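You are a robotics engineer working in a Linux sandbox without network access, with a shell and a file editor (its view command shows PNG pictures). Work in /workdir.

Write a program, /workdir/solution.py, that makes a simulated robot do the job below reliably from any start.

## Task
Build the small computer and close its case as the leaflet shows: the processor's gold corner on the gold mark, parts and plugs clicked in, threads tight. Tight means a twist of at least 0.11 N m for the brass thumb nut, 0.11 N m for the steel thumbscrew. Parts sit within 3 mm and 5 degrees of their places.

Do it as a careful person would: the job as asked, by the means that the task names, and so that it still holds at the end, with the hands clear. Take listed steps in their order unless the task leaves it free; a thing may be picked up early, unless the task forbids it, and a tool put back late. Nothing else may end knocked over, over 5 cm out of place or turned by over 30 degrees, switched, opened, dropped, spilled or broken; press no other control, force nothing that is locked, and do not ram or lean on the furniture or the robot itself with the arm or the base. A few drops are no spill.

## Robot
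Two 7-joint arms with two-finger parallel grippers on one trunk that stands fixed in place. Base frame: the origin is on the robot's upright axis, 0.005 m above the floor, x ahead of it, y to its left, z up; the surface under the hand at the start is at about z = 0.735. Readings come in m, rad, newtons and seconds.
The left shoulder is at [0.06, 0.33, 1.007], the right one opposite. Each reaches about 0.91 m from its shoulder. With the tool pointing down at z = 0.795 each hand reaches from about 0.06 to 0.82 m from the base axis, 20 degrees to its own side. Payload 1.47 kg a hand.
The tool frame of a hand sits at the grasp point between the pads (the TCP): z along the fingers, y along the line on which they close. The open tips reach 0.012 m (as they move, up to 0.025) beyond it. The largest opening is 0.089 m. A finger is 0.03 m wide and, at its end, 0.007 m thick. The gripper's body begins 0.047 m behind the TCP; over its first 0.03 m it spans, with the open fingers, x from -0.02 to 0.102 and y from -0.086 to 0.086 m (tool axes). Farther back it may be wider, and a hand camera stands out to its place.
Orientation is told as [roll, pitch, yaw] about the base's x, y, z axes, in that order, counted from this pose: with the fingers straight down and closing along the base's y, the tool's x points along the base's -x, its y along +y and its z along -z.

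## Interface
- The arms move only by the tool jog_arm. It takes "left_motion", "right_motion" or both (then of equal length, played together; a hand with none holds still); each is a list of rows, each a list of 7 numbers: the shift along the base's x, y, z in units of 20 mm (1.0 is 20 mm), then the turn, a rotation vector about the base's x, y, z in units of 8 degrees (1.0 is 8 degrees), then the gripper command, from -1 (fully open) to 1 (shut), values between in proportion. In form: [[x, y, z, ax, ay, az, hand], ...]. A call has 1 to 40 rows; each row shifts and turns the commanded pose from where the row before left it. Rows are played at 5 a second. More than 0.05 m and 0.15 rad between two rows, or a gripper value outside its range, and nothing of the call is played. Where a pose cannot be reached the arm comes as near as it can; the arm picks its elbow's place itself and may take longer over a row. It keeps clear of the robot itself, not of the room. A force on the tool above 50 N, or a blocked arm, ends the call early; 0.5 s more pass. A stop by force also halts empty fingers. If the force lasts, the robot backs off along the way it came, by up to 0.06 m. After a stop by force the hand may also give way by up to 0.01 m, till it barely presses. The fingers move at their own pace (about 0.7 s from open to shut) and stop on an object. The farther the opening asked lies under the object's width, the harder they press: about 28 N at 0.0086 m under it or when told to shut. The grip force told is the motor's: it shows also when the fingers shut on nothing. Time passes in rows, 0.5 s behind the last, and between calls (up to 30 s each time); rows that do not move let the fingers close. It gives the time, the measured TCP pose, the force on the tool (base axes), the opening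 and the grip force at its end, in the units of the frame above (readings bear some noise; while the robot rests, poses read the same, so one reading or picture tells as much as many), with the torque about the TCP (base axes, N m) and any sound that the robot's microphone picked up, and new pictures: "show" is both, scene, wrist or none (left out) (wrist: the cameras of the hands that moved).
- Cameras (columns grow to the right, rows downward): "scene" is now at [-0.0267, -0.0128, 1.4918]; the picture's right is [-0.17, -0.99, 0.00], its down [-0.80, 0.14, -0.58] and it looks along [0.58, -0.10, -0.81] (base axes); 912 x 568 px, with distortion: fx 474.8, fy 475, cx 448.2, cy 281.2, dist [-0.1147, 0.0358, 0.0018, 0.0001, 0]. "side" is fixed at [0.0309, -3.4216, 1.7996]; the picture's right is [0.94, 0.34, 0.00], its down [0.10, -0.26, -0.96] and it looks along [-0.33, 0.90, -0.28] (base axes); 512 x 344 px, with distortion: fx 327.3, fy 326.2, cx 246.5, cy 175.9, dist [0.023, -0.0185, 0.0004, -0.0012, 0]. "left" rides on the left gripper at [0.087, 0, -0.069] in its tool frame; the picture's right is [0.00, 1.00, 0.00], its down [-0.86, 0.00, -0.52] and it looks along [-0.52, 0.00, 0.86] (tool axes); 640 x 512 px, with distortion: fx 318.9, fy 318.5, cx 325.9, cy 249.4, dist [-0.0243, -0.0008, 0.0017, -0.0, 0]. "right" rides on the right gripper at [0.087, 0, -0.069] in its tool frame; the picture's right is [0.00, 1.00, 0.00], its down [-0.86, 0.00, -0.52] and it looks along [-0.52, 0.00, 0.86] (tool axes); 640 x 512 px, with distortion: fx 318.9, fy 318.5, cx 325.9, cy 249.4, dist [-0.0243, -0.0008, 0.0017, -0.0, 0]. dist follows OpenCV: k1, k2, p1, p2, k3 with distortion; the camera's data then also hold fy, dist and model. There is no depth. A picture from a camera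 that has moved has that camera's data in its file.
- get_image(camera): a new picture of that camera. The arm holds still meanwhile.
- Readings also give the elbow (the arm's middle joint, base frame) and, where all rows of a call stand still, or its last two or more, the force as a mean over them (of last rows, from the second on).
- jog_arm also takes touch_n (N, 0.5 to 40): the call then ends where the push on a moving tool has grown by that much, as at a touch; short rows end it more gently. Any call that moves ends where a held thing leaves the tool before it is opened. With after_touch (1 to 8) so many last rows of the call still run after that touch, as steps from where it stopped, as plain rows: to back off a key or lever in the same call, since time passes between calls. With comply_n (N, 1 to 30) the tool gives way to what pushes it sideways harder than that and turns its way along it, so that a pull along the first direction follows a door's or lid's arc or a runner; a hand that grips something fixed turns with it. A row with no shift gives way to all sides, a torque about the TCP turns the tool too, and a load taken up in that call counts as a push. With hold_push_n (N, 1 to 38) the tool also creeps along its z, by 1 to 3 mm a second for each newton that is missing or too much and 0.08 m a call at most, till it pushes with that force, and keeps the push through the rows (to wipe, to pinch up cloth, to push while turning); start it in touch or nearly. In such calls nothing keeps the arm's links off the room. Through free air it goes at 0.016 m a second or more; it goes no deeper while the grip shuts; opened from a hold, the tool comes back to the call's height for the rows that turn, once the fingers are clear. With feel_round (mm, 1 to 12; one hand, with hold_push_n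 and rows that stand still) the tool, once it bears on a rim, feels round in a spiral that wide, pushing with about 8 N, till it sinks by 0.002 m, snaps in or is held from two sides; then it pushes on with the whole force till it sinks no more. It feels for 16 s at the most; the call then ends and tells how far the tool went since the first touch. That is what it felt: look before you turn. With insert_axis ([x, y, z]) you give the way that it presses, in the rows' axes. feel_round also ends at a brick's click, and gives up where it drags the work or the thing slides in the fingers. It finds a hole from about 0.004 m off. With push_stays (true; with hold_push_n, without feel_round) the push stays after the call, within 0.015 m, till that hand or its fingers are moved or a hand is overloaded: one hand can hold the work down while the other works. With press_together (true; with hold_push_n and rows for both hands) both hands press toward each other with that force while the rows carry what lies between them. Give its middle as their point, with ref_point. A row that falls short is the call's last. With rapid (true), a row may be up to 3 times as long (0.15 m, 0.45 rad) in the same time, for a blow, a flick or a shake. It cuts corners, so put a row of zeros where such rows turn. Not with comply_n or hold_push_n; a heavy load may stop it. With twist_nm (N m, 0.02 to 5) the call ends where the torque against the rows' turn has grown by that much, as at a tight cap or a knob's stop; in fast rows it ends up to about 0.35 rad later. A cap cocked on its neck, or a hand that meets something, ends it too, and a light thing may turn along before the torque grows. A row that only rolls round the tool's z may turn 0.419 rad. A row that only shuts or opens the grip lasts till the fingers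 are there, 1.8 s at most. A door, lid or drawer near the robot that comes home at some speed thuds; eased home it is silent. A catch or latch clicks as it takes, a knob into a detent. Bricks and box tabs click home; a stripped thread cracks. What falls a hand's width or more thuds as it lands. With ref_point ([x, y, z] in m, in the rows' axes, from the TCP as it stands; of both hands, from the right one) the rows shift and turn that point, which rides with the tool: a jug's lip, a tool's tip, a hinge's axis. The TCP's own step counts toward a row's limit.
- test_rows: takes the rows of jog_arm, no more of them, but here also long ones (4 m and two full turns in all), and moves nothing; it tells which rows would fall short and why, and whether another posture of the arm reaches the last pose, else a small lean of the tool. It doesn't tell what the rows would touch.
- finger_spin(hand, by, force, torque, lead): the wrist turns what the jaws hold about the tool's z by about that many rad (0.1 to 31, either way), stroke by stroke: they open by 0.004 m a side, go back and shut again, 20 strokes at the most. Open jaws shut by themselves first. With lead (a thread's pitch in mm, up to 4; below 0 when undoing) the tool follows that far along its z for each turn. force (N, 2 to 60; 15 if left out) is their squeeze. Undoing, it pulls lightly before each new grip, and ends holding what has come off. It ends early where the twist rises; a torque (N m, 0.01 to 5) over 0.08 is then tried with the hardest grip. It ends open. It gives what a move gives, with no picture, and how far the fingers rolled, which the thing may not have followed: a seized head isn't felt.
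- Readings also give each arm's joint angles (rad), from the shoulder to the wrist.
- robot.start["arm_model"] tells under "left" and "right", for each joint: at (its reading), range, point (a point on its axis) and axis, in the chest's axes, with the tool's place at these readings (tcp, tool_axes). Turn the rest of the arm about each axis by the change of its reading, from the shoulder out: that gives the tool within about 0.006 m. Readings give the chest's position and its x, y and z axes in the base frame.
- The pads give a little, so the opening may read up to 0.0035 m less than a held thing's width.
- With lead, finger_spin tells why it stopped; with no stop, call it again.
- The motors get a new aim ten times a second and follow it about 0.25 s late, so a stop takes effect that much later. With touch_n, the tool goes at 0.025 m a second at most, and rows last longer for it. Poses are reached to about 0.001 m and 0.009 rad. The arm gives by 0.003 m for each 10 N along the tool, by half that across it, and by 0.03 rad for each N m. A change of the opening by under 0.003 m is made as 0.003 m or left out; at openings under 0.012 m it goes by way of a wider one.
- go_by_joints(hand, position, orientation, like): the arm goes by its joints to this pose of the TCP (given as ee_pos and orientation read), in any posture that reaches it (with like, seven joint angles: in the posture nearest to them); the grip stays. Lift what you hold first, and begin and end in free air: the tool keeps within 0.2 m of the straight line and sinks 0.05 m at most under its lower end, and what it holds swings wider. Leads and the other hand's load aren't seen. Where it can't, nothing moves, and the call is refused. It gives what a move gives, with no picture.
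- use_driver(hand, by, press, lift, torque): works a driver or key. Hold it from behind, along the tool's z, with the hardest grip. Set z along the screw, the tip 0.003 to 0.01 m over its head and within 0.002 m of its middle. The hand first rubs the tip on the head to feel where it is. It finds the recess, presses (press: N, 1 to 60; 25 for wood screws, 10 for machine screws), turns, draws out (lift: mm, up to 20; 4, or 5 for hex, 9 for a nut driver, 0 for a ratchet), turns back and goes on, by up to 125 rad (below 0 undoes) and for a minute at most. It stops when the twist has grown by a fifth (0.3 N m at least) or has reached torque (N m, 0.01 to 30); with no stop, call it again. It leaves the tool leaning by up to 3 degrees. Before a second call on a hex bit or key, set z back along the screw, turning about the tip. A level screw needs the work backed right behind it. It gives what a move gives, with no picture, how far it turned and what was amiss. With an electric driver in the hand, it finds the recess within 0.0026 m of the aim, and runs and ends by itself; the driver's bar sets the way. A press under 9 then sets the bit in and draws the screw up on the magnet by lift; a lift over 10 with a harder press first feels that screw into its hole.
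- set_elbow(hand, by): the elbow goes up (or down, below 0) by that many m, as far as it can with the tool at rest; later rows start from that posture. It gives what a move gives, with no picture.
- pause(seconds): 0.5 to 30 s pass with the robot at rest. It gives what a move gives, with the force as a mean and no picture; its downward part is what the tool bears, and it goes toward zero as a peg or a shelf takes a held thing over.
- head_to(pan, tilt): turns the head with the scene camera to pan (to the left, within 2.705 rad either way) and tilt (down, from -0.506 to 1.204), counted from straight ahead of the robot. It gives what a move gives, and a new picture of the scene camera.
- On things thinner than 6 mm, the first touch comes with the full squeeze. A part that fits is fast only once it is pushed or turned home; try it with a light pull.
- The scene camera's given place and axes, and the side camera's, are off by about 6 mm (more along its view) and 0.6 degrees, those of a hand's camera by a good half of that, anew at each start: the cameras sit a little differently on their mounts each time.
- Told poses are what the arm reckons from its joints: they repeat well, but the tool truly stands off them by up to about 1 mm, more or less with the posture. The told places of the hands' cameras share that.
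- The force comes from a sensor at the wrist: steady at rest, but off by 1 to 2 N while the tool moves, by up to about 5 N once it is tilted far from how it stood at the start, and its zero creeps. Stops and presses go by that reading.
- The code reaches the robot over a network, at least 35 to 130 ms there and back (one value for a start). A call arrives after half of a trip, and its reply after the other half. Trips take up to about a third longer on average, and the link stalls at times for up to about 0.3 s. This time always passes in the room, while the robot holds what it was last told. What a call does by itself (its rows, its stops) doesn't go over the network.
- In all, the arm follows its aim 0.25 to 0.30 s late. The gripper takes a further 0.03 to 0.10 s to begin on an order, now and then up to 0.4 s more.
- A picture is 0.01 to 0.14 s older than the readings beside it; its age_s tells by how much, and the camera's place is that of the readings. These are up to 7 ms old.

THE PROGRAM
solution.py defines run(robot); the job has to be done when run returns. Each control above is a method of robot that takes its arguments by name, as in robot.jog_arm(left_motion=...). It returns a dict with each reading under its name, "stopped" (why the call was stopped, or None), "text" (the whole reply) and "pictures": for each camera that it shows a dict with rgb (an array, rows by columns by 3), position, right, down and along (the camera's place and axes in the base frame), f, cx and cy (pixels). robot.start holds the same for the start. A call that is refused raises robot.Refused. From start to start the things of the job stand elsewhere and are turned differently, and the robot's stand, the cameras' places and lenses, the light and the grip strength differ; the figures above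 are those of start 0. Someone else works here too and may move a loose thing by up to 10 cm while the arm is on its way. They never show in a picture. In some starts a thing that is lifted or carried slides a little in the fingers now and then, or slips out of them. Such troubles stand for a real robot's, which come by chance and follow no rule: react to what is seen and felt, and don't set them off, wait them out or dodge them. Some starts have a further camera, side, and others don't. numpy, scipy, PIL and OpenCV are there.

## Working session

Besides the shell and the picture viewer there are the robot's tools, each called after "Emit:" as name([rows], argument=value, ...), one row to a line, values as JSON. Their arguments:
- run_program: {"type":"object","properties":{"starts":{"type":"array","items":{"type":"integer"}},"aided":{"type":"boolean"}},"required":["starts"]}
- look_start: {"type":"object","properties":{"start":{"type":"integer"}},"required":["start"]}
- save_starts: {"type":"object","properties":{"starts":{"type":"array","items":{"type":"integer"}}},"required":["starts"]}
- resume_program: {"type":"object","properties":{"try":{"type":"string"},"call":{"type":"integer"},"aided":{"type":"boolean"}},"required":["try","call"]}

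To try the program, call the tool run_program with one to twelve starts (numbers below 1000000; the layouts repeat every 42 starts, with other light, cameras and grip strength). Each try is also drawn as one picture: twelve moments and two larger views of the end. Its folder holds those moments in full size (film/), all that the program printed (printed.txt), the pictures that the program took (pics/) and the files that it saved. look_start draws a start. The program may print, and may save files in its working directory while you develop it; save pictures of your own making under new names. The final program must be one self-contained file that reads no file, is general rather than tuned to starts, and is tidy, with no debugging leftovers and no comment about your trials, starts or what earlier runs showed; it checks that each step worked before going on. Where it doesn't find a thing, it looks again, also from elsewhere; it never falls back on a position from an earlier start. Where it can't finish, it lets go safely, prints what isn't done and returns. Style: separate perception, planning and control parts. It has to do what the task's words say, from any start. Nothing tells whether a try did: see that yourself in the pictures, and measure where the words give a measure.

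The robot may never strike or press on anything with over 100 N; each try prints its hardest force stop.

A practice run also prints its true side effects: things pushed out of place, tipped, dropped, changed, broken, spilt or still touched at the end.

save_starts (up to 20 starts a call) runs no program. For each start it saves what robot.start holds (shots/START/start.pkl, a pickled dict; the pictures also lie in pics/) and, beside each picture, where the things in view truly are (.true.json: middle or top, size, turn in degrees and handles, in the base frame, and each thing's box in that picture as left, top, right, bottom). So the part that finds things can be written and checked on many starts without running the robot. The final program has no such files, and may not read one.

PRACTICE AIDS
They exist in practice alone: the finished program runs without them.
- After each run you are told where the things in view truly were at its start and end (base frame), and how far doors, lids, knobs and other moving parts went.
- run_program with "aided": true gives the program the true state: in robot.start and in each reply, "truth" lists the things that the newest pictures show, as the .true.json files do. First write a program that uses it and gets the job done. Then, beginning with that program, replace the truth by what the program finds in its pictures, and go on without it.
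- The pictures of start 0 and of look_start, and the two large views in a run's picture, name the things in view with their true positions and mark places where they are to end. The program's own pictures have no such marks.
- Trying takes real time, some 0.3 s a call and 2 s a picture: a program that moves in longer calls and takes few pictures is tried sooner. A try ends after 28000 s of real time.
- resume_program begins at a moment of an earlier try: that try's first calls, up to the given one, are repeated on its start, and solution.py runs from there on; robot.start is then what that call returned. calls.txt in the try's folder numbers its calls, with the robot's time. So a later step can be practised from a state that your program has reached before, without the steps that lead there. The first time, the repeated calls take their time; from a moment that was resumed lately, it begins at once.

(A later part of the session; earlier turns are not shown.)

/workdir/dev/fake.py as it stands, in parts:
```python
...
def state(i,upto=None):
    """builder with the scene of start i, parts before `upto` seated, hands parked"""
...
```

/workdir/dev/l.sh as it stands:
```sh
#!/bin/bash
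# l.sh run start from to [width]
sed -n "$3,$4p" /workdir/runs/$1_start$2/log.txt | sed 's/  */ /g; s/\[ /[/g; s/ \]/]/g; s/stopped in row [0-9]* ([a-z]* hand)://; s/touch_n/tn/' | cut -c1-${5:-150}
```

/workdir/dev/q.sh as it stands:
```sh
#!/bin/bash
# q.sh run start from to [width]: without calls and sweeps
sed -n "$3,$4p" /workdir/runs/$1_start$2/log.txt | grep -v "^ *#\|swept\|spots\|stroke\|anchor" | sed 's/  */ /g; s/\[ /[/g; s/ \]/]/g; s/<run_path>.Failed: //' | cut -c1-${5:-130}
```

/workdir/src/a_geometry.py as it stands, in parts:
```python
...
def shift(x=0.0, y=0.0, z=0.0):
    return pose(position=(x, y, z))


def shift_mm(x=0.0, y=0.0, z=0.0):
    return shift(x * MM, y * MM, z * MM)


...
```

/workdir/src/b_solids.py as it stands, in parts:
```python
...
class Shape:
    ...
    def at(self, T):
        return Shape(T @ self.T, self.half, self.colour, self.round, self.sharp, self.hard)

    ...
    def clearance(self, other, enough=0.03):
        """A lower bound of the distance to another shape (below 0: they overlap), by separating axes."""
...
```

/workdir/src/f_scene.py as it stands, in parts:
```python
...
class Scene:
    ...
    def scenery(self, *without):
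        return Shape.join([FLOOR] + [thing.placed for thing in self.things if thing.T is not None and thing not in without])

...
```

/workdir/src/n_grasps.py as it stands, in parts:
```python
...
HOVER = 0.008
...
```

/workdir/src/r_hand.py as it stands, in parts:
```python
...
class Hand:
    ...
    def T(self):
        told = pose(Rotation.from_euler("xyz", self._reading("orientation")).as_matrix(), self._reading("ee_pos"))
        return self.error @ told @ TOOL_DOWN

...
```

View /tmp/m.png

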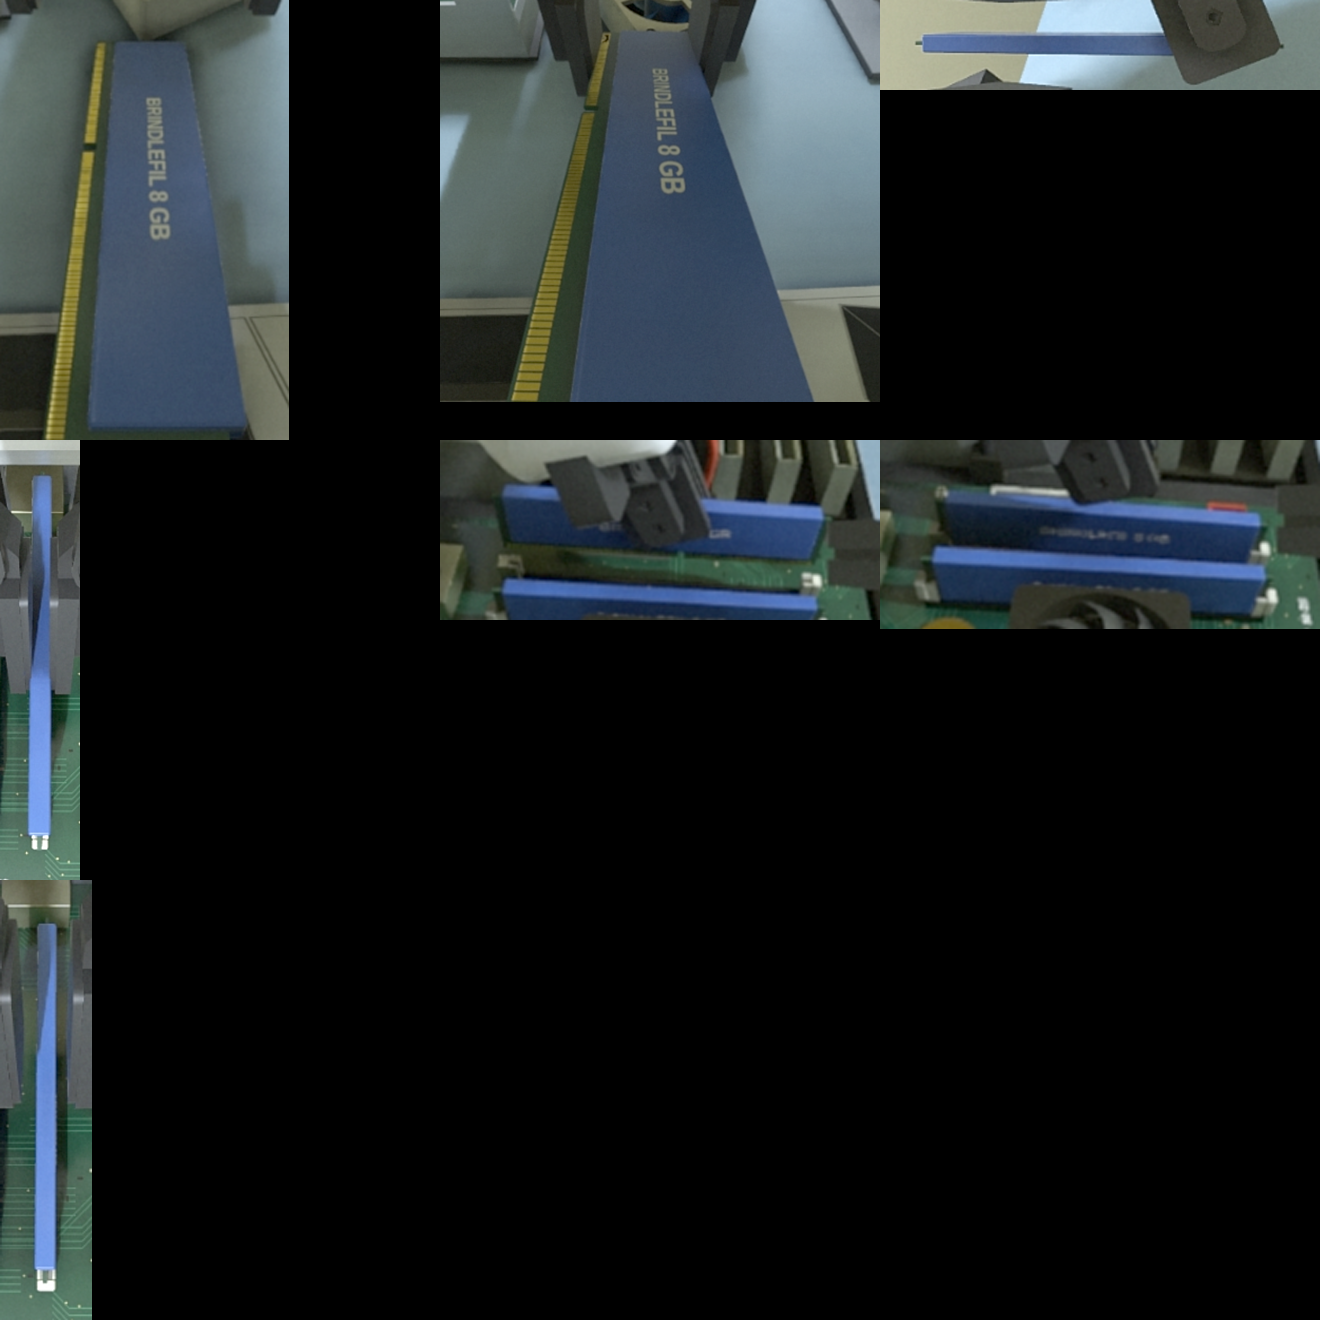

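```bash
cd /workdir; grep -n "orient case fan" runs/025_start67/log.txt | head -3 | cut -c1-150; dev/q.sh 025 67 1122 2016 150 | grep -v "wiggled\|pressed\|follow\|search\|PART\|watch\|down?\|settle" | head -70
```

```text
61:    orient case fan [ 0.2   0.18  0.18  0.2  -0.02 -0.02 -0.02 -0.01]
1146:    orient case fan [-1.13 -1.09 -1.11 -1.15  1.75  1.82  1.62  1.58]
1336:    orient case fan [-0.02 -0.01 -0.02 -0.02  0.06  0.06  0.06  0.06]
 pick right 1 cost 1.29 width 60.0 open 77.9 [541.7 166. 809.5 180. -5. -30.2]
 orient case fan [-1.13 -1.09 -1.11 -1.15 1.75 1.82 1.62 1.58]
 pick left 15 cost 4.07 width 60.0 open 77.9 [598.4 156.4 775. 180. 0. 70.5]
 hand over 0 cost 4.04 + 0.45 [579.7 155.3 843. 179.9 42.5 89.9] [579.8 121.7 868.7 179.9 -42.5 90.1]
 seat cost 1.16 open 68.8 [668. -61.9 859.7 180. 5.3 165.7]
 over seat [-0.43 -0.12 31.29 0. 0.57 0.01]
 FELT case fan [0.36 0.16 -0.2 0. -0.23 0.01]
FAILED the case fan did not click in
 seat cost 1.15 open 68.8 [664.8 -61. 847.5 -179.8 9. 165.5]
 over seat [2.05 0.1 33.19 0.18 -3.1 -0.04]
 over seat [-0.39 -0.25 31.63 -0.27 -0.17 -0.01]
 FELT case fan [0.67 -0.03 -0.41 0.12 -0.68 0.04]
FAILED the case fan did not click in
 seat cost 0.65 open 68.8 [664. -61.1 838.7 -180. 9.6 165.6]
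 over seat [1.13 -0.37 32.74 -0.14 -2.54 -0.06]
 FELT case fan [0.03 0.04 -0.11 0.09 -0.08 0.08]
FAILED the case fan did not click in
 set aside [475.7 215.8 804.7 -179.9 7.3 165.5]
 trace [([495, 210], 0.63)]
 orient case fan [-0.02 -0.01 -0.02 -0.02 0.06 0.06 0.06 0.06]
 pick right 22 cost 5.19 width 25.0 open 42.9 [494.1 211.7 784.7 180. 0. 75.6]
 hand over 5 cost 3.94 + 1.46 [549.7 11.2 906.4 105. 1.9 -179.8] [550. 55.8 914.5 172.1 74.9 82.1]
 seat cost 0.64 open 68.8 [664. -61.1 853.9 180. -30.1 -14.3]
 over seat [2.08 2.78 30.76 3.16 -1.94 0.41]
 over seat [0.13 -0.26 31.8 -0.03 0.09 -0.09]
 FELT case fan [0.18 0.28 -0.43 0.09 -0.71 -0.21]
FAILED the case fan did not click in
 seat cost 2.65 open 68.8 [663.1 -59.6 846.6 177.3 -31.1 -13.6]
 over seat [2.99 0.73 32.65 1.15 -2.67 -0.13]
 over seat [0.82 0.34 31.41 -0.2 -1. -0.06]
 FELT case fan [-0.16 0.66 0.02 1.04 0.29 -0.14]
 RESULT case fan [0.46 0.58 -0.08 -0.32 -0.53 -0.25]
 top at [-0.04 0.39 -0.2 -0. -0.06 -0.18]
FAILED the case fan is not fast in its seat
 trace [([681, -68], 0.53)]
 at home case fan s0.56 c0.73 p0.86 n528 [0.09 -0.3 -1.42 -0.42 0.63 -0.21]
 orient case fan [-0.03 -0.03 -0.03 -0.03 0.04 0.04 0.04 0.04]
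 pick left 22 cost 12.04 width 60.0 open 68.8 [667.1 -61.9 867.7 -178.4 -14. -14.5]
 hand over 7 cost 6.69 + 0.54 [579.5 161.2 893. -179.9 37.6 90.1] [579.9 122.1 864.9 -179.6 37.6 -89.4]
 hand over 4 cost 3.94 + 0.75 [580.1 118.9 908.4 180. 60. -90.] [579.9 170.4 919.9 179.8 60. 89.8]
 seat cost 0.64 open 68.8 [663.6 -60.6 853.7 180. 29.9 165.6]
 over seat [-1.16 -0.03 31.71 -0.27 0.65 -0.04]
 FELT case fan [0.34 0.15 -0.23 0.03 -0.38 0.02]
 RESULT case fan [-0.17 0.54 0.04 -0.02 -0.35 0.]
 top at [-0.09 0.19 -0.4 -0.11 -0.11 0.13]
FAILED the case fan is not fast in its seat
 trace [([681, -65], 0.52)]
 at home case fan s0.64 c0.78 p0.85 n504 [1.63 -0.39 -2.1 -0.52 -1.06 -0.32]
 orient case fan [0.07 0.08 0.08 0.08 -0.05 -0.05 -0.05 -0.05]
 pick left 22 cost 9.97 width 60.0 open 68.8 [669.5 -61.9 844.6 179.4 -24.2 -14.5]
 hand over 7 cost 6.69 + 0.85 [593.6 158.3 874.3 -179.6 -56.8 -125.5] [565.8 128.9 873.9 123.2 0.3 145.2]
 hand over 4 cost 3.94 + 0.80 [579.6 119.1 907.9 179.7 60. -90.3] [579.8 170.3 919.9 -179.7 60. 90.3]
 seat cost 0.64 open 68.8 [663.7 -60.6 853. 180. 29.8 165.6]
 over seat [-0.58 -0.57 32.22 -0.51 0.64 0.11]
 FELT case fan [0.43 0.23 -0.45 -0.17 -0.33 0.03]
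 RESULT case fan [-0.23 0.5 0.08 -0.02 -0.26 0.02]
 top at [-0.65 -0.09 -0.4 -0.11 0.11 -0.02]
FAILED the case fan is not fast in its seat
 trace [([681, -68], 0.52)]
 at home case fan s0.63 c0.77 p0.84 n511 [1.59 -0.84 -0.59 -0.87 -1.23 -0.31]
 orient case fan [0.08 0.08 0.08 0.08 -0.05 -0.05 -0.05 -0.05]
 pick left 22 cost 10.05 width 60.0 open 68.8 [669.5 -61.9 845.4 178.1 -24.2 -14.1]
 hand over 7 cost 6.69 + 0.85 [593.3 158.2 875.1 -179.7 -56.8 -125.3] [565.7 128.8 873.9 123.2 0.4 145.3]
 hand over 4 cost 3.94 + 0.80 [579.8 119.4 908.3 -179.8 59.9 -89.8] [579.7 170.3 919.9 -179.7 59.9 90.3]
 seat cost 0.64 open 68.8 [663.7 -60.6 853.9 180. 30.1 165.7]
 over seat [-0.59 0.17 32.42 -0. 0.61 0.32]
 FELT case fan [-0.47 0.46 -0.18 0. 0.61 -0.09]
 RESULT case fan [-0.27 0.55 0.03 -0.01 -0.21 -0.04]
 top at [-0.25 0.1 -0.3 -0.11 0.11 0.08]
FAILED the case fan is not fast in its seat
```

```bash
cd /workdir; grep -H "orient case fan" runs/025_start*/log.txt runs/018*/log.txt | grep -v start67 | sed 's/runs.//; s/.log.txt: *orient case fan//; s/  */ /g' | cut -c1-100; dev/q.sh 025 67 1122 1160 190 | grep "follow\|search\|settle"
```

```text
025_start66 [ 4.98 5.17 5.35 5.11 -4.17 -4.19 -4.14 -4.11]
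025_start68 [ 2.14 2.24 2.36 2.21 -1.71 -1.77 -1.75 -1.7 ]
025_start69 [ 1.76 1.7 1.63 1.67 -1.35 -1.31 -1.34 -1.37]
025_start70 [ 4.6 4.8 5.03 4.78 -3.72 -3.84 -3.81 -3.74]
025_start71 [ 4.02 3.92 4.05 4.21 -3.37 -3.36 -3.31 -3.32]
025_start72 [ 6.23 6.49 6.19 5.99 -4.79 -4.82 -4.88 -4.82]
025_start72 [ 4.94 4.74 4.91 5.22 -4.22 -4.19 -4.13 -4.14]
025_start73 [ 5.71 5.95 6.24 5.89 -4.67 -4.79 -4.74 -4.64]
025_start84 [ 7.05 7.41 7.07 6.82 -5.64 -5.63 -5.73 -5.7 ]
025_start85 [ 4.78 4.55 4.45 4.63 -3.64 -3.59 -3.6 -3.69]
025_start86 [ 2.58 2.68 2.78 2.66 -2.17 -2.19 -2.19 -2.18]
025_start87 [ 3.78 3.6 3.5 3.65 -2.81 -2.74 -2.76 -2.84]
 follow case fan near 0.08 far 0.12 c 0.58 n 584 moved [2.86 -1.87 -0.07 -0. -0. 3.52]
search case fan (0.57 s0.64 c0.59 p0.00 n1608 [596. 151. 756.])
search case fan (0.12 s0.16 c0.43 p0.00 n731 [611. 145. 773.])
 settle case fan 0.64 0.64 [-0.03 -0.01 -0. -0.01 -0. 0.] [0.12 0.09 -0.03 0.03 -0.26 -0.61]
 follow case fan near 0.73 far 0.73 c 0.46 n 574 moved [0.13 -0.29 -0.26 0.04 -0.03 0.03]
 follow case fan near 0.62 far 0.62 c 0.41 n 755 moved [-0.23 0.17 -0.09 -0.06 0. -0.08]
```

```bash
cd /workdir; dev/q.sh 025 67 858 965 150 | grep -v "search\|PART\|watch\|settle" ; dev/q.sh 025 67 1006 1122 150 | grep -v "search\|PART\|watch\|settle\|pressed"; echo; dev/q.sh 025 72 867 961 150 | grep -v "search\|PART\|watch\|settle"
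```

```text
 pick left 1 cost 0.12 width 1.6 open 19.5 [628.5 288.8 820.5 180. -0. 1.]
 follow card holder near 0.42 far 0.47 c 0.44 n 251 moved [-3.19 -1.21 -0. 0. -0. 0.15]
 follow network card near 0.61 far 0.60 c 0.39 n 120 moved [1.41 0.01 0.01 -0.01 -0. -0.02]
 seat cost 0.10 open 19.5 [619.3 70.6 832.1 180. -0.1 -3.9]
 follow network card near 0.15 far 0.25 c 0.34 n 284 moved [3.27 -2.05 6.74 -1.1 -0.11 -0.48]
 over seat [-3.3 -2.21 21.24 0.12 -0. -0.11]
 follow network card near 0.12 far 0.16 c 0.32 n 387 moved [2.57 0.19 1.94 -0.85 2.92 -0.82]
 over seat [-9.28 -2.72 21.74 0. 0.18 0.68]
 follow network card near 0.12 far 0.24 c 0.37 n 293 moved [7.85 -3.16 6.87 -0.19 1.97 0.91]
 over seat [-9.13 -2.91 20.96 -0.08 0.27 0.38]
 down? [-3.09 -2.87 20.75 -0.13 0.33 -0.65]
 wiggled 0.6 [-3.05 -2.32 20.75 -0.02 0.27 -0.25] [0.06 0.21 -0.09]
 wiggled 1.2 [-3.2 -2.29 20.65 -0.25 0.44 -0.13] [0.14 0.16 -0.11]
 wiggled 1.8 [-2.95 -1.6 20.65 -0.02 0.21 -0.02] [0.09 0.15 -0.06]
 wiggled 2.6 [-2.26 -0.05 17.36 0.15 -0.13 0.1] [0.12 -0.13 -0.06]
 down? [-2.11 0.02 17.27 0.21 -0.24 0.1]
FAILED the network card did not go into its seat
 seat cost 0.10 open 19.5 [628.6 70.3 832.1 180. -0.1 -5.6]
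 follow network card near 0.14 far 0.15 c 0.30 n 382 moved [1.35 0.03 -0.96 0.07 -2. 0.08]
 over seat [-9.38 0.06 16.37 0.11 -0.13 1.86]
 follow network card near 0.10 far 0.23 c 0.34 n 325 moved [10.41 -1.86 6.95 0.71 9.26 1.08]
 over seat [-9.11 0.33 16.5 0.18 0.01 0.91]
 follow network card near 0.11 far 0.19 c 0.29 n 320 moved [0.89 0.04 -1.19 0.2 -2.78 0.27]
 over seat [-9.76 0.26 16.87 0.34 0.2 1.17]
 down? [-2.48 0.7 16.28 0.22 -0.27 -0.2]
 wiggled 0.6 [-0.29 0.47 16.68 0.05 -0.15 -0.21] [0.22 -0.32 -0.34]
 wiggled 1.2 [0.54 0.5 16.77 0.34 -0.04 -0.2] [0.23 -0.16 -0.23]
 wiggled 1.8 [0.92 0.37 16.68 0.22 -0.27 -0.09] [0.29 -0.24 -0.26]
 wiggled 2.6 [1.83 0.29 16.38 0.11 -0.27 0.2] [0.25 -0.36 -0.17]
FAILED the network card did not go into its seat
 seat cost 0.10 open 19.5 [650.2 67.5 832.1 180. -0.1 -9.7]
FAILED the network card did not go into its seat
 set aside [461.7 211.6 830.8 -179.9 0.1 -12.6]
 trace [([465, 186], 0.67), ([480, 54], 0.66), ([603, 141], 0.65)]
 pick right 8 cost 5.96 width 68.0 open 85.9 [497. 151.7 766.9 179.9 0. 143.]
 follow network card near 0.59 far 0.59 c 0.50 n 222 moved [0.42 -0.7 0.21 0.02 0.01 0.17]
 follow network card near 0.53 far 0.53 c 0.67 n 375 moved [-0.92 0.27 1.39 0.26 1.98 -0.89]
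 hand over 1 cost 2.86 + 0.59 [519. 124.6 872.4 -135.1 1. -0.6] [572. 156.7 882.6 -135.5 -6.7 -173.6]
 follow network card near 0.64 far 0.48 c 0.36 n 105 moved [0.44 0.12 0.18 0.28 -0.15 -0.01]
 seat cost 0.11 open 19.5 [665.3 65.5 831.7 180. -0.2 -12.5]
 follow network card near 0.52 far 0.55 c 0.22 n 347 moved [-0.32 0.19 1.86 0.59 -3.08 0.16]
 over seat [-12.09 0.01 14.4 0.63 3.45 1.9]
 follow network card near 0.55 far 0.56 c 0.28 n 319 moved [-0.25 -0.31 0.26 0.63 -0.32 -0.11]
 over seat [0.38 0.01 16.42 0.68 0.36 0.11]
 down? [0.79 0.56 6.94 0.4 0.02 0.04]
 wiggled 0.6 [-0.67 0.3 4.04 -0.29 -0.1 0.16] [0.27 -0.01 -0.03]
 down? [-0.52 0.14 1.06 -0.63 -0.27 0.03]
 FELT network card [-0.81 0.48 1.36 -0.63 -0.27 0.2]
 follow network card near 0.69 far 0.69 c 0.32 n 292 moved [-0.4 0.07 -0.48 -0.52 -0.15 0.42]
 RESULT network card [-0.27 -0.34 -0.54 -0.47 -0.27 0.42]

 pick left 1 cost 0.13 width 1.6 open 19.5 [557.5 315.5 812.9 -180. -0. -13.7]
 follow card holder near 0.41 far 0.42 c 0.52 n 430 moved [0.22 -0.31 0. -0. 0. -0.16]
 follow sound card near 0.54 far 0.55 c 0.61 n 145 moved [0.01 0.06 -0.04 0.01 -0.01 -0.03]
 seat cost 0.11 open 19.5 [559.6 145.5 824.5 -180. -0.1 3.5]
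 follow sound card near 0.13 far 0.21 c 0.36 n 386 moved [1.9 0.17 -1.69 0.02 -3.31 0.66]
 over seat [-7.86 0.09 17.55 0.02 0.07 1.68]
 follow sound card near 0.14 far 0.22 c 0.34 n 405 moved [1.11 -0.03 -1.79 -0.04 -1.9 0.29]
 over seat [-7.89 0.17 16.72 0.53 0.63 0.32]
 follow sound card near 0.14 far 0.22 c 0.42 n 362 moved [8.34 -2.55 5.02 -0.59 10.29 -0.99]
 over seat [-7.68 -0.17 16.87 -0.01 0.68 -0.11]
 down? [-5.93 -0.6 16.66 -0.01 0.8 -0.28]
 wiggled 0.6 [-5.83 -0.79 16.35 -0.01 0.8 -0.23] [-0.02 0.05 -0.15]
 wiggled 1.2 [-6.01 -0.99 16.45 -0.01 0.85 -0.11] [-0.03 0.06 -0.14]
 wiggled 1.8 [-6.01 -0.96 16.35 -0.07 0.85 -0.11] [-0.09 0.25 -0.06]
 wiggled 2.6 [-5.91 -0.97 16.25 0.16 0.85 -0.11] [-0.06 0.3 -0.07]
FAILED the sound card did not go into its seat
 seat cost 0.11 open 19.5 [570.5 146.9 824.4 180. -0. 1.]
FAILED the left hand was stopped on its way
 seat cost 0.11 open 19.5 [570.5 146.9 824.4 180. -0. 1.]
 follow sound card near 0.11 far 0.17 c 0.34 n 464 moved [0.92 -0.54 -2.21 0.13 4.28 -0.49]
 over seat [12.01 -3.39 39.94 -0.92 -5.21 1.03]
 follow sound card near 0.11 far 0.22 c 0.30 n 294 moved [3.47 -3.5 -8.03 -2.83 -8.17 1.05]
 over seat [12.1 -3.41 39.94 -0.93 -5.21 0.92]
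 follow sound card near 0.13 far 0.24 c 0.41 n 372 moved [-1.09 1.36 2.99 2.52 6.33 -3.49]
 over seat [0.8 -4.36 39.84 -0.82 -5.23 3.31]
FAILED the left hand was stopped on its way
```

```bash
cd /workdir; dev/l.sh 025 67 871 900 220 | sed 's/err \[[^]]*\]//' | cut -c1-170; grep -n anchor runs/025_start67/log.txt | awk -F: '$1<870' | tail -2;  echo; dev/l.sh 025 72 880 905 220 | sed 's/err \[[^]]*\]//' | cut -c1-170; grep -n anchor runs/025_start72/log.txt | awk -F: '$1<870' | tail -2
```

```text
 #682 t=1221.2 L jog {'tn': 6} p [626.3 288.2 820.3]  F [0.8 -1. 0.] w 20.0 
 #683 t=1223.1 L jog p [626.8 287.6 820.6]  F [0.2 -0.1 0.1] w 1.5 
 #684 t=1225.1 L jog {'tn': 14} p [626.6 286.9 850.4]  F [0.9 -1.3 -1.] w 1.5 
 seat cost 0.10 open 19.5 [619.3 70.6 832.1 180. -0.1 -3.9]
 #685 t=1226.1 L jog p [626.4 287.8 870.2]  F [0.7 -1.2 -0.8] w 1.5 
 #686 t=1227.5 L go_ p [638.8 182.1 987.9]  F [1. -1.4 -0.7] w 1.5 q [0.27 0.44 -0.02 1.4 0.01 1.31 0.23]
 #687 t=1228.7 L go_ p [619.1 68.8 968.3]  F [0.6 -1.2 -0.6] w 1.5 q [0.47 0.51 -0.05 1.34 0.02 1.28 0.36]
 #688 t=1230.2 L jog p [617. 68.3 853.5]  F [-8.9 0.7 10.7] w 1.5 
 #689 t=1232.4 R go_ p [553.9 -325.9 1036.4]  F [0. -2.3 -2.1] w 0.0 q [0.32 -0.08 -0.01 2.1 -0.86 1.13 -1.41]
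 #690 t=1234.5 R go_ p [478.6 41.9 887.5]  F [-0.5 0.7 -1.5] w 0.0 q [1.02 0.23 -0.11 2.25 -1.74 0.7 -2.53]
 watch 
 anchor 0.27 539 [3.62 1.28 -1.39 0.07 0.18 -0.38] 0.41 662 [2.91 0.81 0.92 0.26 0.29 -0.77]
 follow network card near 0.15 far 0.25 c 0.34 n 284 moved [3.27 -2.05 6.74 -1.1 -0.11 -0.48]
 over seat [-3.3 -2.21 21.24 0.12 -0. -0.11]
 #693 t=1236.0 L jog p [617.2 68.7 853.3]  F [-12.6 2.1 12.2] w 1.5 
 anchor 0.43 553 [2.91 1.6 -1. -0.19 -0.05 -0.95] 0.30 707 [-2.1 -0.99 2.41 0.14 -0.07 -0.08]
 swept [([555, -73], 0.19)]
search case (0.40 s0.55 c0.43 p0.00 n2169 [555. -72. 805.])
 anchor 0.55 516 [-0.14 0.06 -0.58 -0. -0.07 -0.05] 0.58 682 [0.02 0.08 -0.12 0.09 0.05 -0.04]
 follow network card near 0.12 far 0.16 c 0.32 n 387 moved [2.57 0.19 1.94 -0.85 2.92 -0.82]
 over seat [-9.28 -2.72 21.74 0. 0.18 0.68]
 #696 t=1240.2 L jog p [621.5 68.2 853.3]  F [-14.8 1.7 11.9] w 1.5 
 anchor 0.57 525 [1.95 0.64 -0.34 0.02 -0.05 -0.7] 0.59 679 [2.06 0.6 0.13 0.06 0.15 -0.69]
 follow network card near 0.12 far 0.24 c 0.37 n 293 moved [7.85 -3.16 6.87 -0.19 1.97 0.91]
 over seat [-9.13 -2.91 20.96 -0.08 0.27 0.38]
 #699 t=1241.8 L jog p [625.6 67.9 852.8]  F [-9.1 -0.2 8.3] w 1.5 
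 #700 t=1243.2 L jog p [625.6 67.8 852.8]  F [-13.9 2.3 17.5] w 1.5 
 #701 t=1244.3 L jog {'tn': 3} p [625.6 67.9 852.8]  F [0.6 -0.8 0.3] w 1.5  TOUCH 
 down? [-3.09 -2.87 20.75 -0.13 0.33 -0.65]
 #702 t=1250.4 L jog p [625.6 68.3 852.8]  F [-7.2 0.2 7.4] w 1.5 
820:    anchor 0.57 828 [ 0.03 -0.59 -0.1  -0.18 -0.06  0.04] 0.57 928 [-0.09  0.01  0.26 -0.02  0.11  0.03]
853:    anchor 0.58 1045 [-0.17  0.08  0.06 -0.04  0.02  0.  ] 0.57 929 [-0.17  0.17  0.4  -0.07  0.09 -0.  ]

 #703 t=1292.4 L jog {'tn': 6} p [557.8 315.2 812.8]  F [-1.7 0.2 -0.8] w 20.1 
 #704 t=1293.4 L jog p [558. 315.4 813.]  F [-1.2 0.9 -0.9] w 1.5 
 #705 t=1295.4 L jog {'tn': 14} p [557.6 315. 843.1]  F [-1.6 0.3 -1.4] w 1.5 
 seat cost 0.11 open 19.5 [559.6 145.5 824.5 -180. -0.1 3.5]
 #706 t=1296.3 L jog p [557.1 315.1 872.8]  F [-1. 0.4 -1.4] w 1.5 
 #707 t=1298.7 L go_ p [568.4 232. 985.]  F [-1.8 0.2 -1.6] w 1.5 q [0.33 0.15 -0.15 1.8 0.02 1.19 0.39]
 #708 t=1300.5 L go_ p [560.3 146.6 961.5]  F [-1.6 0. -1.4] w 1.5 q [0.49 0.21 -0.15 1.8 0.03 1.13 0.39]
 #709 t=1302.1 L jog p [558.9 146.3 840.4]  F [-3.7 0.3 -1.5] w 1.5 
 #710 t=1304.5 R go_ p [403.3 -231.9 1055.6]  F [0. 0.8 0.] w 0.0 q [0.2 -0.33 0.48 2.23 -0.61 1.5 -1.42]
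 #711 t=1307.4 R go_ p [421.6 119. 873.9]  F [-0.9 0.7 -0.2] w 0.0 q [0.6 0.41 0.59 2.12 -1.67 1.04 -2.56]
 watch 
 anchor 0.20 799 [-0.46 2.93 -0.17 0.42 -0.17 -0.29] 0.34 930 [3.35 0.13 1.03 0.15 0.27 -0.37]
 swept [([513, 34], 0.15)]
search case (0.38 s0.53 c0.43 p0.00 n2649 [512. 36. 797.])
 anchor 0.51 925 [-0.28 -0.17 -0.6 -0.02 -0.17 -0.05] 0.63 950 [0.04 -0.15 0.18 -0.03 -0.03 -0.02]
 follow sound card near 0.13 far 0.21 c 0.36 n 386 moved [1.9 0.17 -1.69 0.02 -3.31 0.66]
 over seat [-7.86 0.09 17.55 0.02 0.07 1.68]
 #714 t=1311.7 L jog p [563. 147.2 840.8]  F [-14. 1.3 1.6] w 1.5 
 anchor 0.46 890 [1.68 0.84 -0.25 -0.42 -0.21 -0.5] 0.64 919 [1.72 0.68 0.32 -0.04 -0.01 -0.62]
 follow sound card near 0.14 far 0.22 c 0.34 n 405 moved [1.11 -0.03 -1.79 -0.04 -1.9 0.29]
 over seat [-7.89 0.17 16.72 0.53 0.63 0.32]
 #717 t=1313.4 L jog p [563.9 146.8 841.2]  F [-15.3 1.1 3.7] w 1.5 
 anchor 0.45 888 [2.03 1.21 -0.39 -0.39 -0.26 -0.65] 0.64 909 [2.1 0.85 0.28 -0.02 -0.02 -0.77]
 follow sound card near 0.14 far 0.22 c 0.42 n 362 moved [8.34 -2.55 5.02 -0.59 10.29 -0.99]
 over seat [-7.68 -0.17 16.87 -0.01 0.68 -0.11]
 #720 t=1315.1 L jog p [565.2 146.5 841.3]  F [-17.1 1.3 4.] w 1.5 
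824:    anchor 0.59 1236 [-0.59 -0.17  0.38  0.08 -0.03 -0.01] 0.60 1368 [ 0.64  0.23 -0.1   0.07 -0.26 -0.03]
862:    anchor 0.58 1338 [-0.68  0.01  0.2   0.1   0.    0.02] 0.59 1368 [ 0.69  0.24 -0.14  0.07 -0.27 -0.01]
```

```bash
cd /workdir; OMP_NUM_THREADS=1 python3 dev/fits.py 025_start67 692 025_start72 713 size=520 cols=2 pad=60
```

```text
(no output)
```

View /tmp/m.png

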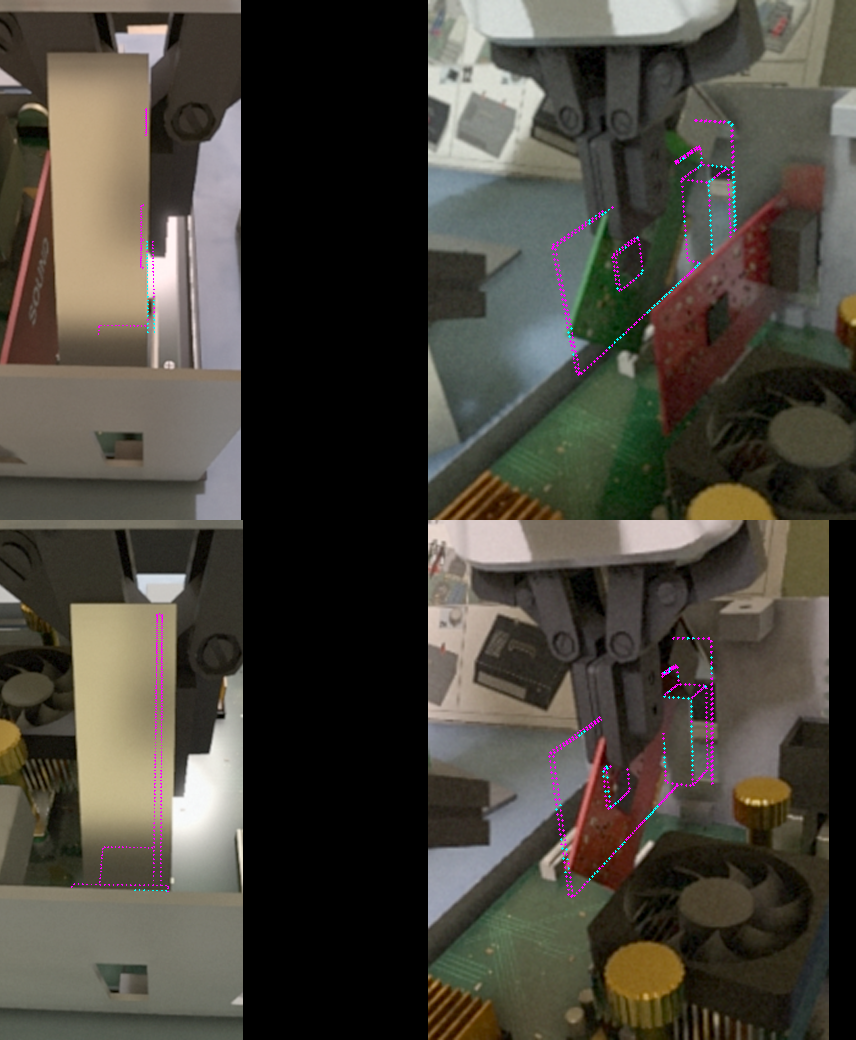

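```bash
cd /workdir; cat > /tmp/a.py <<'P'
exec(open('/workdir/dev/lab.py').read()); exec(open('/workdir/dev/fake.py').read())
log=lambda *a:None
B,S,P,p=state(66)
for p in S.parts:
    sc=S.scenery(p); out=[]
    for dx,dy in ((0,0),(-6,0),(6,0),(0,-6),(0,6)):
        c=[p.shape.at(shift(z=p.depth+HOVER+h)@S.case.T@shift_mm(dx,dy)@p.seat).clearance(sc,0.02)*1e3 for h in np.arange(0,0.13,0.005)]
        out.append(min(c))
    print('%-20s'%p.name,np.array(out))
    p.T=S.case.T@p.seat; p.seated=True; p.home=('case',p.seat)
P
OMP_NUM_THREADS=1 python3 /tmp/a.py; cat src/c1_shapes.py; sed -n '/def clearance/,/^    def [a-z]*_/p' src/b_solids.py | head -40
```

```text
processor            [7.2 7.2 7.2 7.2 7.2]
cooler               [8.1 8.1 8.1 8.1 8.1]
rear thumb nut       [8.   4.99 8.   8.   8.  ]
front thumb nut      [8.   8.   5.01 8.   8.  ]
clock cell           [8. 8. 8. 8. 8.]
heat sink            [8. 8. 8. 8. 8.]
left memory module   [8.2 8.2 8.2 8.2 8.2]
right memory module  [8.2 8.2 8.2 8.2 8.2]
sound card           [ 1.41  6.99 -3.59  0.99  1.41]
network card         [ 1.41  7.41 -3.59  1.41  1.41]
case fan             [ 2.81  8.   -3.19  2.81  2.81]
data plug            [11.7 11.7 11.7 11.7 11.7]
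power plug           [11.3 11.3 11.3  9.3 11.3]
rear disk            [8. 8. 8. 8. 8.]
middle disk          [8. 8. 8. 8. 8.]
front disk           [8. 8. 8. 8. 8.]
hood                 [9. 9. 9. 9. 9.]
left thumbscrew      [8. 8. 8. 8. 8.]
right thumbscrew     [8. 8. 8. 8. 8.]
def spot(x, y, z, diameter, colour=BLACK):
    """A hole or print on a level face."""
    return rod(x, y, (z, z + 0.05), diameter, colour, hard=False)


def case_shape():
    """The open case with its board: x toward the rear wall, y to the left, z up from the bench."""
    frame = (box((-116, 119), (-172, 176), (0, 5), DARK, sharp=False) + box((115, 117), (-168, 172), (5, 122), GREY)
             + box((-113, -111), (-168, 172), (5, 28), GREY) + box((-111, 115), (170, 172), (5, 28), GREY)
             + box((-111, 115), (-168, -166), (5, 28), GREY) + box((-10, 115), (-162.9, -82.1), (5, 45.3), STEEL)
             + well(span(100, 26), span(28, 61), (46, 74), 1.9, BLACK))
    for x, y in SCREW_PLACES:
        frame += box((96, 115), span(y, 16), (111, 122), GREY) + spot(x, y, 122, 4.6)
    for x, y in BAY_PLACES:
        frame += well(span(x, 8.6), span(y, 71.6), (5, 48), 1.7, ZINC)
    for x in (53.3, -21.2):
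        frame += box(span(x, 12), (-81.5, -68.5), (5, 25.4), BLACK, sharp=False)
    for y in (146.5, 106.5):
        frame += box((106, 115), span(y, 15), (16, 24), GREY)
    board = box((-102, 110), (-61, 164.8), (14.4, BOARD_TOP), BOARD_GREEN) + box(span(-3, 48), span(54, 48), (16, 21.7), WHITE)
    for k, side in itertools.product(range(4), (-1, 1)):
        lug = box((20.6, 23.8), span(side * 16.5, 7), (21.7, 25.7), WHITE, sharp=False)
        board += moved(shift_mm(-3, 54) @ turn(Z * k * np.pi / 2), lug)
    for x, y in STUD_PLACES:
        board += rod(x, y, (16, 28), 9, STEEL) + rod(x, y, (28, 40.6), 4, STEEL)
    for x in np.linspace(-28, 26, 7):
        board += rod(x, 94, (16, 23.4), 6.1, STEEL)
    for y in (2, -22):
        board += box(span(-3, 138.4), span(y, 6.5), (16, 22), BLACK)
        board += box(span(-70, 8), span(y, 6.4), (22, 33.3), WHITE) + box(span(64, 8), span(y, 6.4), (22, 33.3), WHITE)
    for y, top in (((50, 68), 42.5), ((28, 44), 33.4), ((6, 22), 44.3), ((-32, -2), 29.3)):
        board += box((86, 115), y, (16, top), STEEL)
    board += (well(span(-60, 32.8), span(130, 32.8), (16, 20.3), 1.9, BLACK) + box(span(-60, 22), span(130, 22), (16, 17), STEEL)
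              + well(span(-85.8, 3.8), span(77, 20.8), (16, 23.7), 1.6, BLACK)
              + well(span(22, 50.8), span(-49, 9.8), (16, 23.4), 1.7, WHITE) + well(span(-60, 14.6), span(-50, 5.4), (16, 23), 1.5, RED)
              + well(span(60, 36.4), span(151, 3), (16, 24.3), 2.2, WHITE) + well(span(60, 22.4), span(111, 3), (16, 24.3), 2.2, WHITE))
    return Shape.of(frame, board)


def tray_shape():
    """The tray, from the middle of the processor's stand; its block has holes for nuts and screws."""
    return Shape.of(box(44, (-277, 33), (0, 4), GREY), box(30, (-272, -97), (4, TRAY_TOP), GREY), box(29, 29, (4, 16), GREY),
                    well(span(0, 4), span(-57, 21), (4, 13.5), 2.8, GREY),
                    *(spot(0, y, TRAY_TOP, 9) for y in NUT_HOLES), *(spot(0, y, TRAY_TOP, 4.2) for y in SCREW_HOLES))


def card_rack_shape():
    solids = box(152, (-92, 86), (0, 4), GREY)
    for y in (63, 25):
        solids += box(100, span(y, 8), (4, 9), GREY, sharp=False)
    for y in (-14, -60):
        solids += box((-54, 48), span(y, 8), (4, 13), GREY, sharp=False) + box((-54, -45), span(y, 8), (4, 25), GREY, sharp=False)
    return Shape.of(solids)


def card_shape(colour, port_colour, tab):
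    return Shape.of(box((-51.5, 50.6), 1.6, (8.5, 64.3), colour), box(span(-2, tab), 1.6, (0, 8.5), BRASS, sharp=False),
                    box((50.6, 51.6), (-16, 2), (8, 76), STEEL), box((32.6, 50.6), (-13.8, -0.8), (16, 56), port_colour),
                    box(span(-13.5, 16.2), (-2.3, -0.8), span(38, 16), BLACK))


def fan_shape():
    """The case fan, upright, with the struts of its hub toward +x."""
    face = spot(0, 0, 12.5, 56.6, (40, 65, 100)) + rod(0, 0, (12.5, 12.6), 25.2, WHITE, hard=False)
    for x, y in itertools.product((-25, 25), repeat=2):
        face += spot(x, y, 12.5, 4.1, DARK)
    struts = box(57, 3.4, (12.5, 12.6), WHITE, hard=False) + box(3.4, 57, (12.5, 12.6), WHITE, hard=False)
    return Shape.of(box(25, 60, (0, 60), WHITE), moved(shift_mm(z=30) @ turn(Y * np.pi / 2), face + struts),
                    moved(shift_mm(z=30) @ turn(Y * -np.pi / 2), face))


def hood_shapes():
    """The hood, which is open below and at the rear, and its bulk."""
    handle = box(span(-10, 17.4), 109, (140, 151.5), (70, 68, 62))
    for y in (-49, 49):
        handle += box(span(-10, 17.4), span(y, 11), (118.3, 140), (70, 68, 62))
    sheets = (box(235.7, 345.6, (107, 118.3), DARK) + box((-117.85, -116.3), 342.6, (0, 107), DARK)
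              + box(235.7, (171.3, 172.8), (0, 107), DARK) + box(235.7, (-172.8, -171.3), (0, 107), DARK)
              + spot(102, 78, 118.3, 6) + spot(102, -78, 118.3, 6))
    vents = [spot(x, y, 118.3, 5) for x in np.linspace(-64, 44, 13) for y in np.linspace(88, 142, 7)]
    return Shape.of(sheets, handle, *vents), Shape.of(box(236, 346, (0, 118.3), DARK), handle)


STUD_PLACES, SCREW_PLACES = ((41, 54), (-47, 54)), ((104, 80), (104, -76))
BAY_PLACES = ((-32.1, -122.8), (-62.1, -122.8), (-92.1, -122.8))
BOARD_TOP, TRAY_TOP, NUT_HOLES, SCREW_HOLES = 16, 17, (-117, -162), (-207, -252)

CASE, TRAY, CARD_RACK, FAN = case_shape(), tray_shape(), card_rack_shape(), fan_shape()
HOOD, HOOD_BULK = hood_shapes()
CASE_BULK = Shape.of(box(235, (-172, 175), (0, 50), GREY), box((83, 117), (-168, 172), (0, 122), GREY),
                     box((-40, 83), (-165, -50), (0, 85), GREY))
BENCH = Shape.of(box((0, 710), (-1247, 0), (-30, 0), BENCH_BLUE))
WALLS = Shape.of(box(4000, (22, 500), (-700, 1500), WHITE), box((720, 1200), 4000, (-700, 1500), WHITE))
TRUNK = Shape.of(box((-100, 200), 940, (700, 745), DARK), box((-160, 0), 150, (700, 1560), DARK))
LEAFLET = Shape.of(moved(turn(Y * 30 * DEG), box((0, 2), 420, (0, 297), WHITE)),
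                   *(box((x, 150), 420, (0, 1.7 * x), GREY, sharp=False) for x in (25, 60, 100)))
FLOOR = Shape.of(box(9000, 9000, (-20, 0), (150, 140, 115), sharp=False))
DISK_RACK = Shape.of(box(116, 90, (0, 4), GREY), *(well(span(x, 8), span(0, 71.2), (4, 29.4), 2.7, GREY) for x in (-40, 0, 40)))
PROCESSOR = Shape.of(box(40, 40, (0, 1.9), CARD_GREEN), box(37, 37, (1.9, 4.8), (185, 182, 185)))
COOLER = Shape.of(box(58, 57, (3, 25.5), ZINC), box(58, 58, (25.5, 39.8), BLACK), box(36, 36, (0, 3), ORANGE, sharp=False),
                  box(106, 16, (1.5, 3.2), STEEL), spot(44, 0, 3.2, 5), spot(-44, 0, 3.2, 5), spot(0, 0, 39.8, 22, DARK))
HEAT_SINK = Shape.of(box(32, 32, (0, 4), COPPER), *(box(32, span(y, 1.4), (4, 19.7), COPPER) for y in np.linspace(-15.3, 15.3, 8)))
NUT = Shape.of(rod(0, 0, (0, 38.6), 8, BRASS), rod(0, 0, (38.6, 48.8), 18, BRASS))
SCREW = Shape.of(rod(0, 0, (0, 8.3), 3.5, NICKEL), rod(0, 0, (8.3, 12), 10.5, NICKEL), rod(0, 0, (12, 22), 18, NICKEL))
CELL = Shape.of(moved(shift_mm(z=10) @ turn(Y * np.pi / 2), rod(0, 0, 3.2, 20, STEEL)))
MEMORY = Shape.of(box(133, 1.4, (0, 31.5), BOARD_GREEN), box(124, 6.8, (8, 34), BLUE))
SOUND_CARD, NETWORK_CARD = card_shape((140, 35, 35), BLACK, 21), card_shape(CARD_GREEN, STEEL, 35)
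DISK = Shape.of(box(7, 70, (0, 100), DARK), box(7.1, 60, (27, 95.5), (175, 172, 165), hard=False))
POWER_PLUG = Shape.of(box(50, 9.2, (0, 7.2), BLACK), box(52, 10.6, (7.2, 29.3), DARK), rod(0, 0, (29.3, 37), 6.8, DARK))
DATA_PLUG = Shape.of(box(14, 4.9, (0, 7.2), BLACK), box(15.7, 7.6, (7.2, 29.3), RED), rod(0, 0, (29.3, 34.5), 6, RED))
    def clearance(self, other, enough=0.03):
        """A lower bound of the distance to another shape (below 0: they overlap), by separating axes."""
        offset = np.einsum("bji,abj->abi", other.R, self.centre[:, None] - other.centre)
        rough = np.linalg.norm(np.maximum(np.abs(offset) - other.half, 0), axis=2) - self.radius[:, None]
        a, b = np.nonzero((rough < enough) & self.hard[:, None] & other.hard)
        if not len(a):
            return enough
        A, B = self.R[a].transpose(0, 2, 1), other.R[b].transpose(0, 2, 1)
        axes = np.concatenate([A, B, unit(np.cross(A[:, :, None], B[:, None]).reshape(-1, 9, 3) + 1e-7)], 1)

        def extent(R, half, is_round):
            parts = np.abs(axes @ R) * half[:, None]
            return np.where(is_round[:, None], np.hypot(parts[..., 0], parts[..., 1]), parts[..., :2].sum(2)) + parts[..., 2]

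        apart = np.abs(np.einsum("nki,ni->nk", axes, self.centre[a] - other.centre[b])) \
            - extent(self.R[a], self.half[a], self.round[a]) - extent(other.R[b], other.half[b], other.round[b])
        return min(enough, apart.max(1).min())
```

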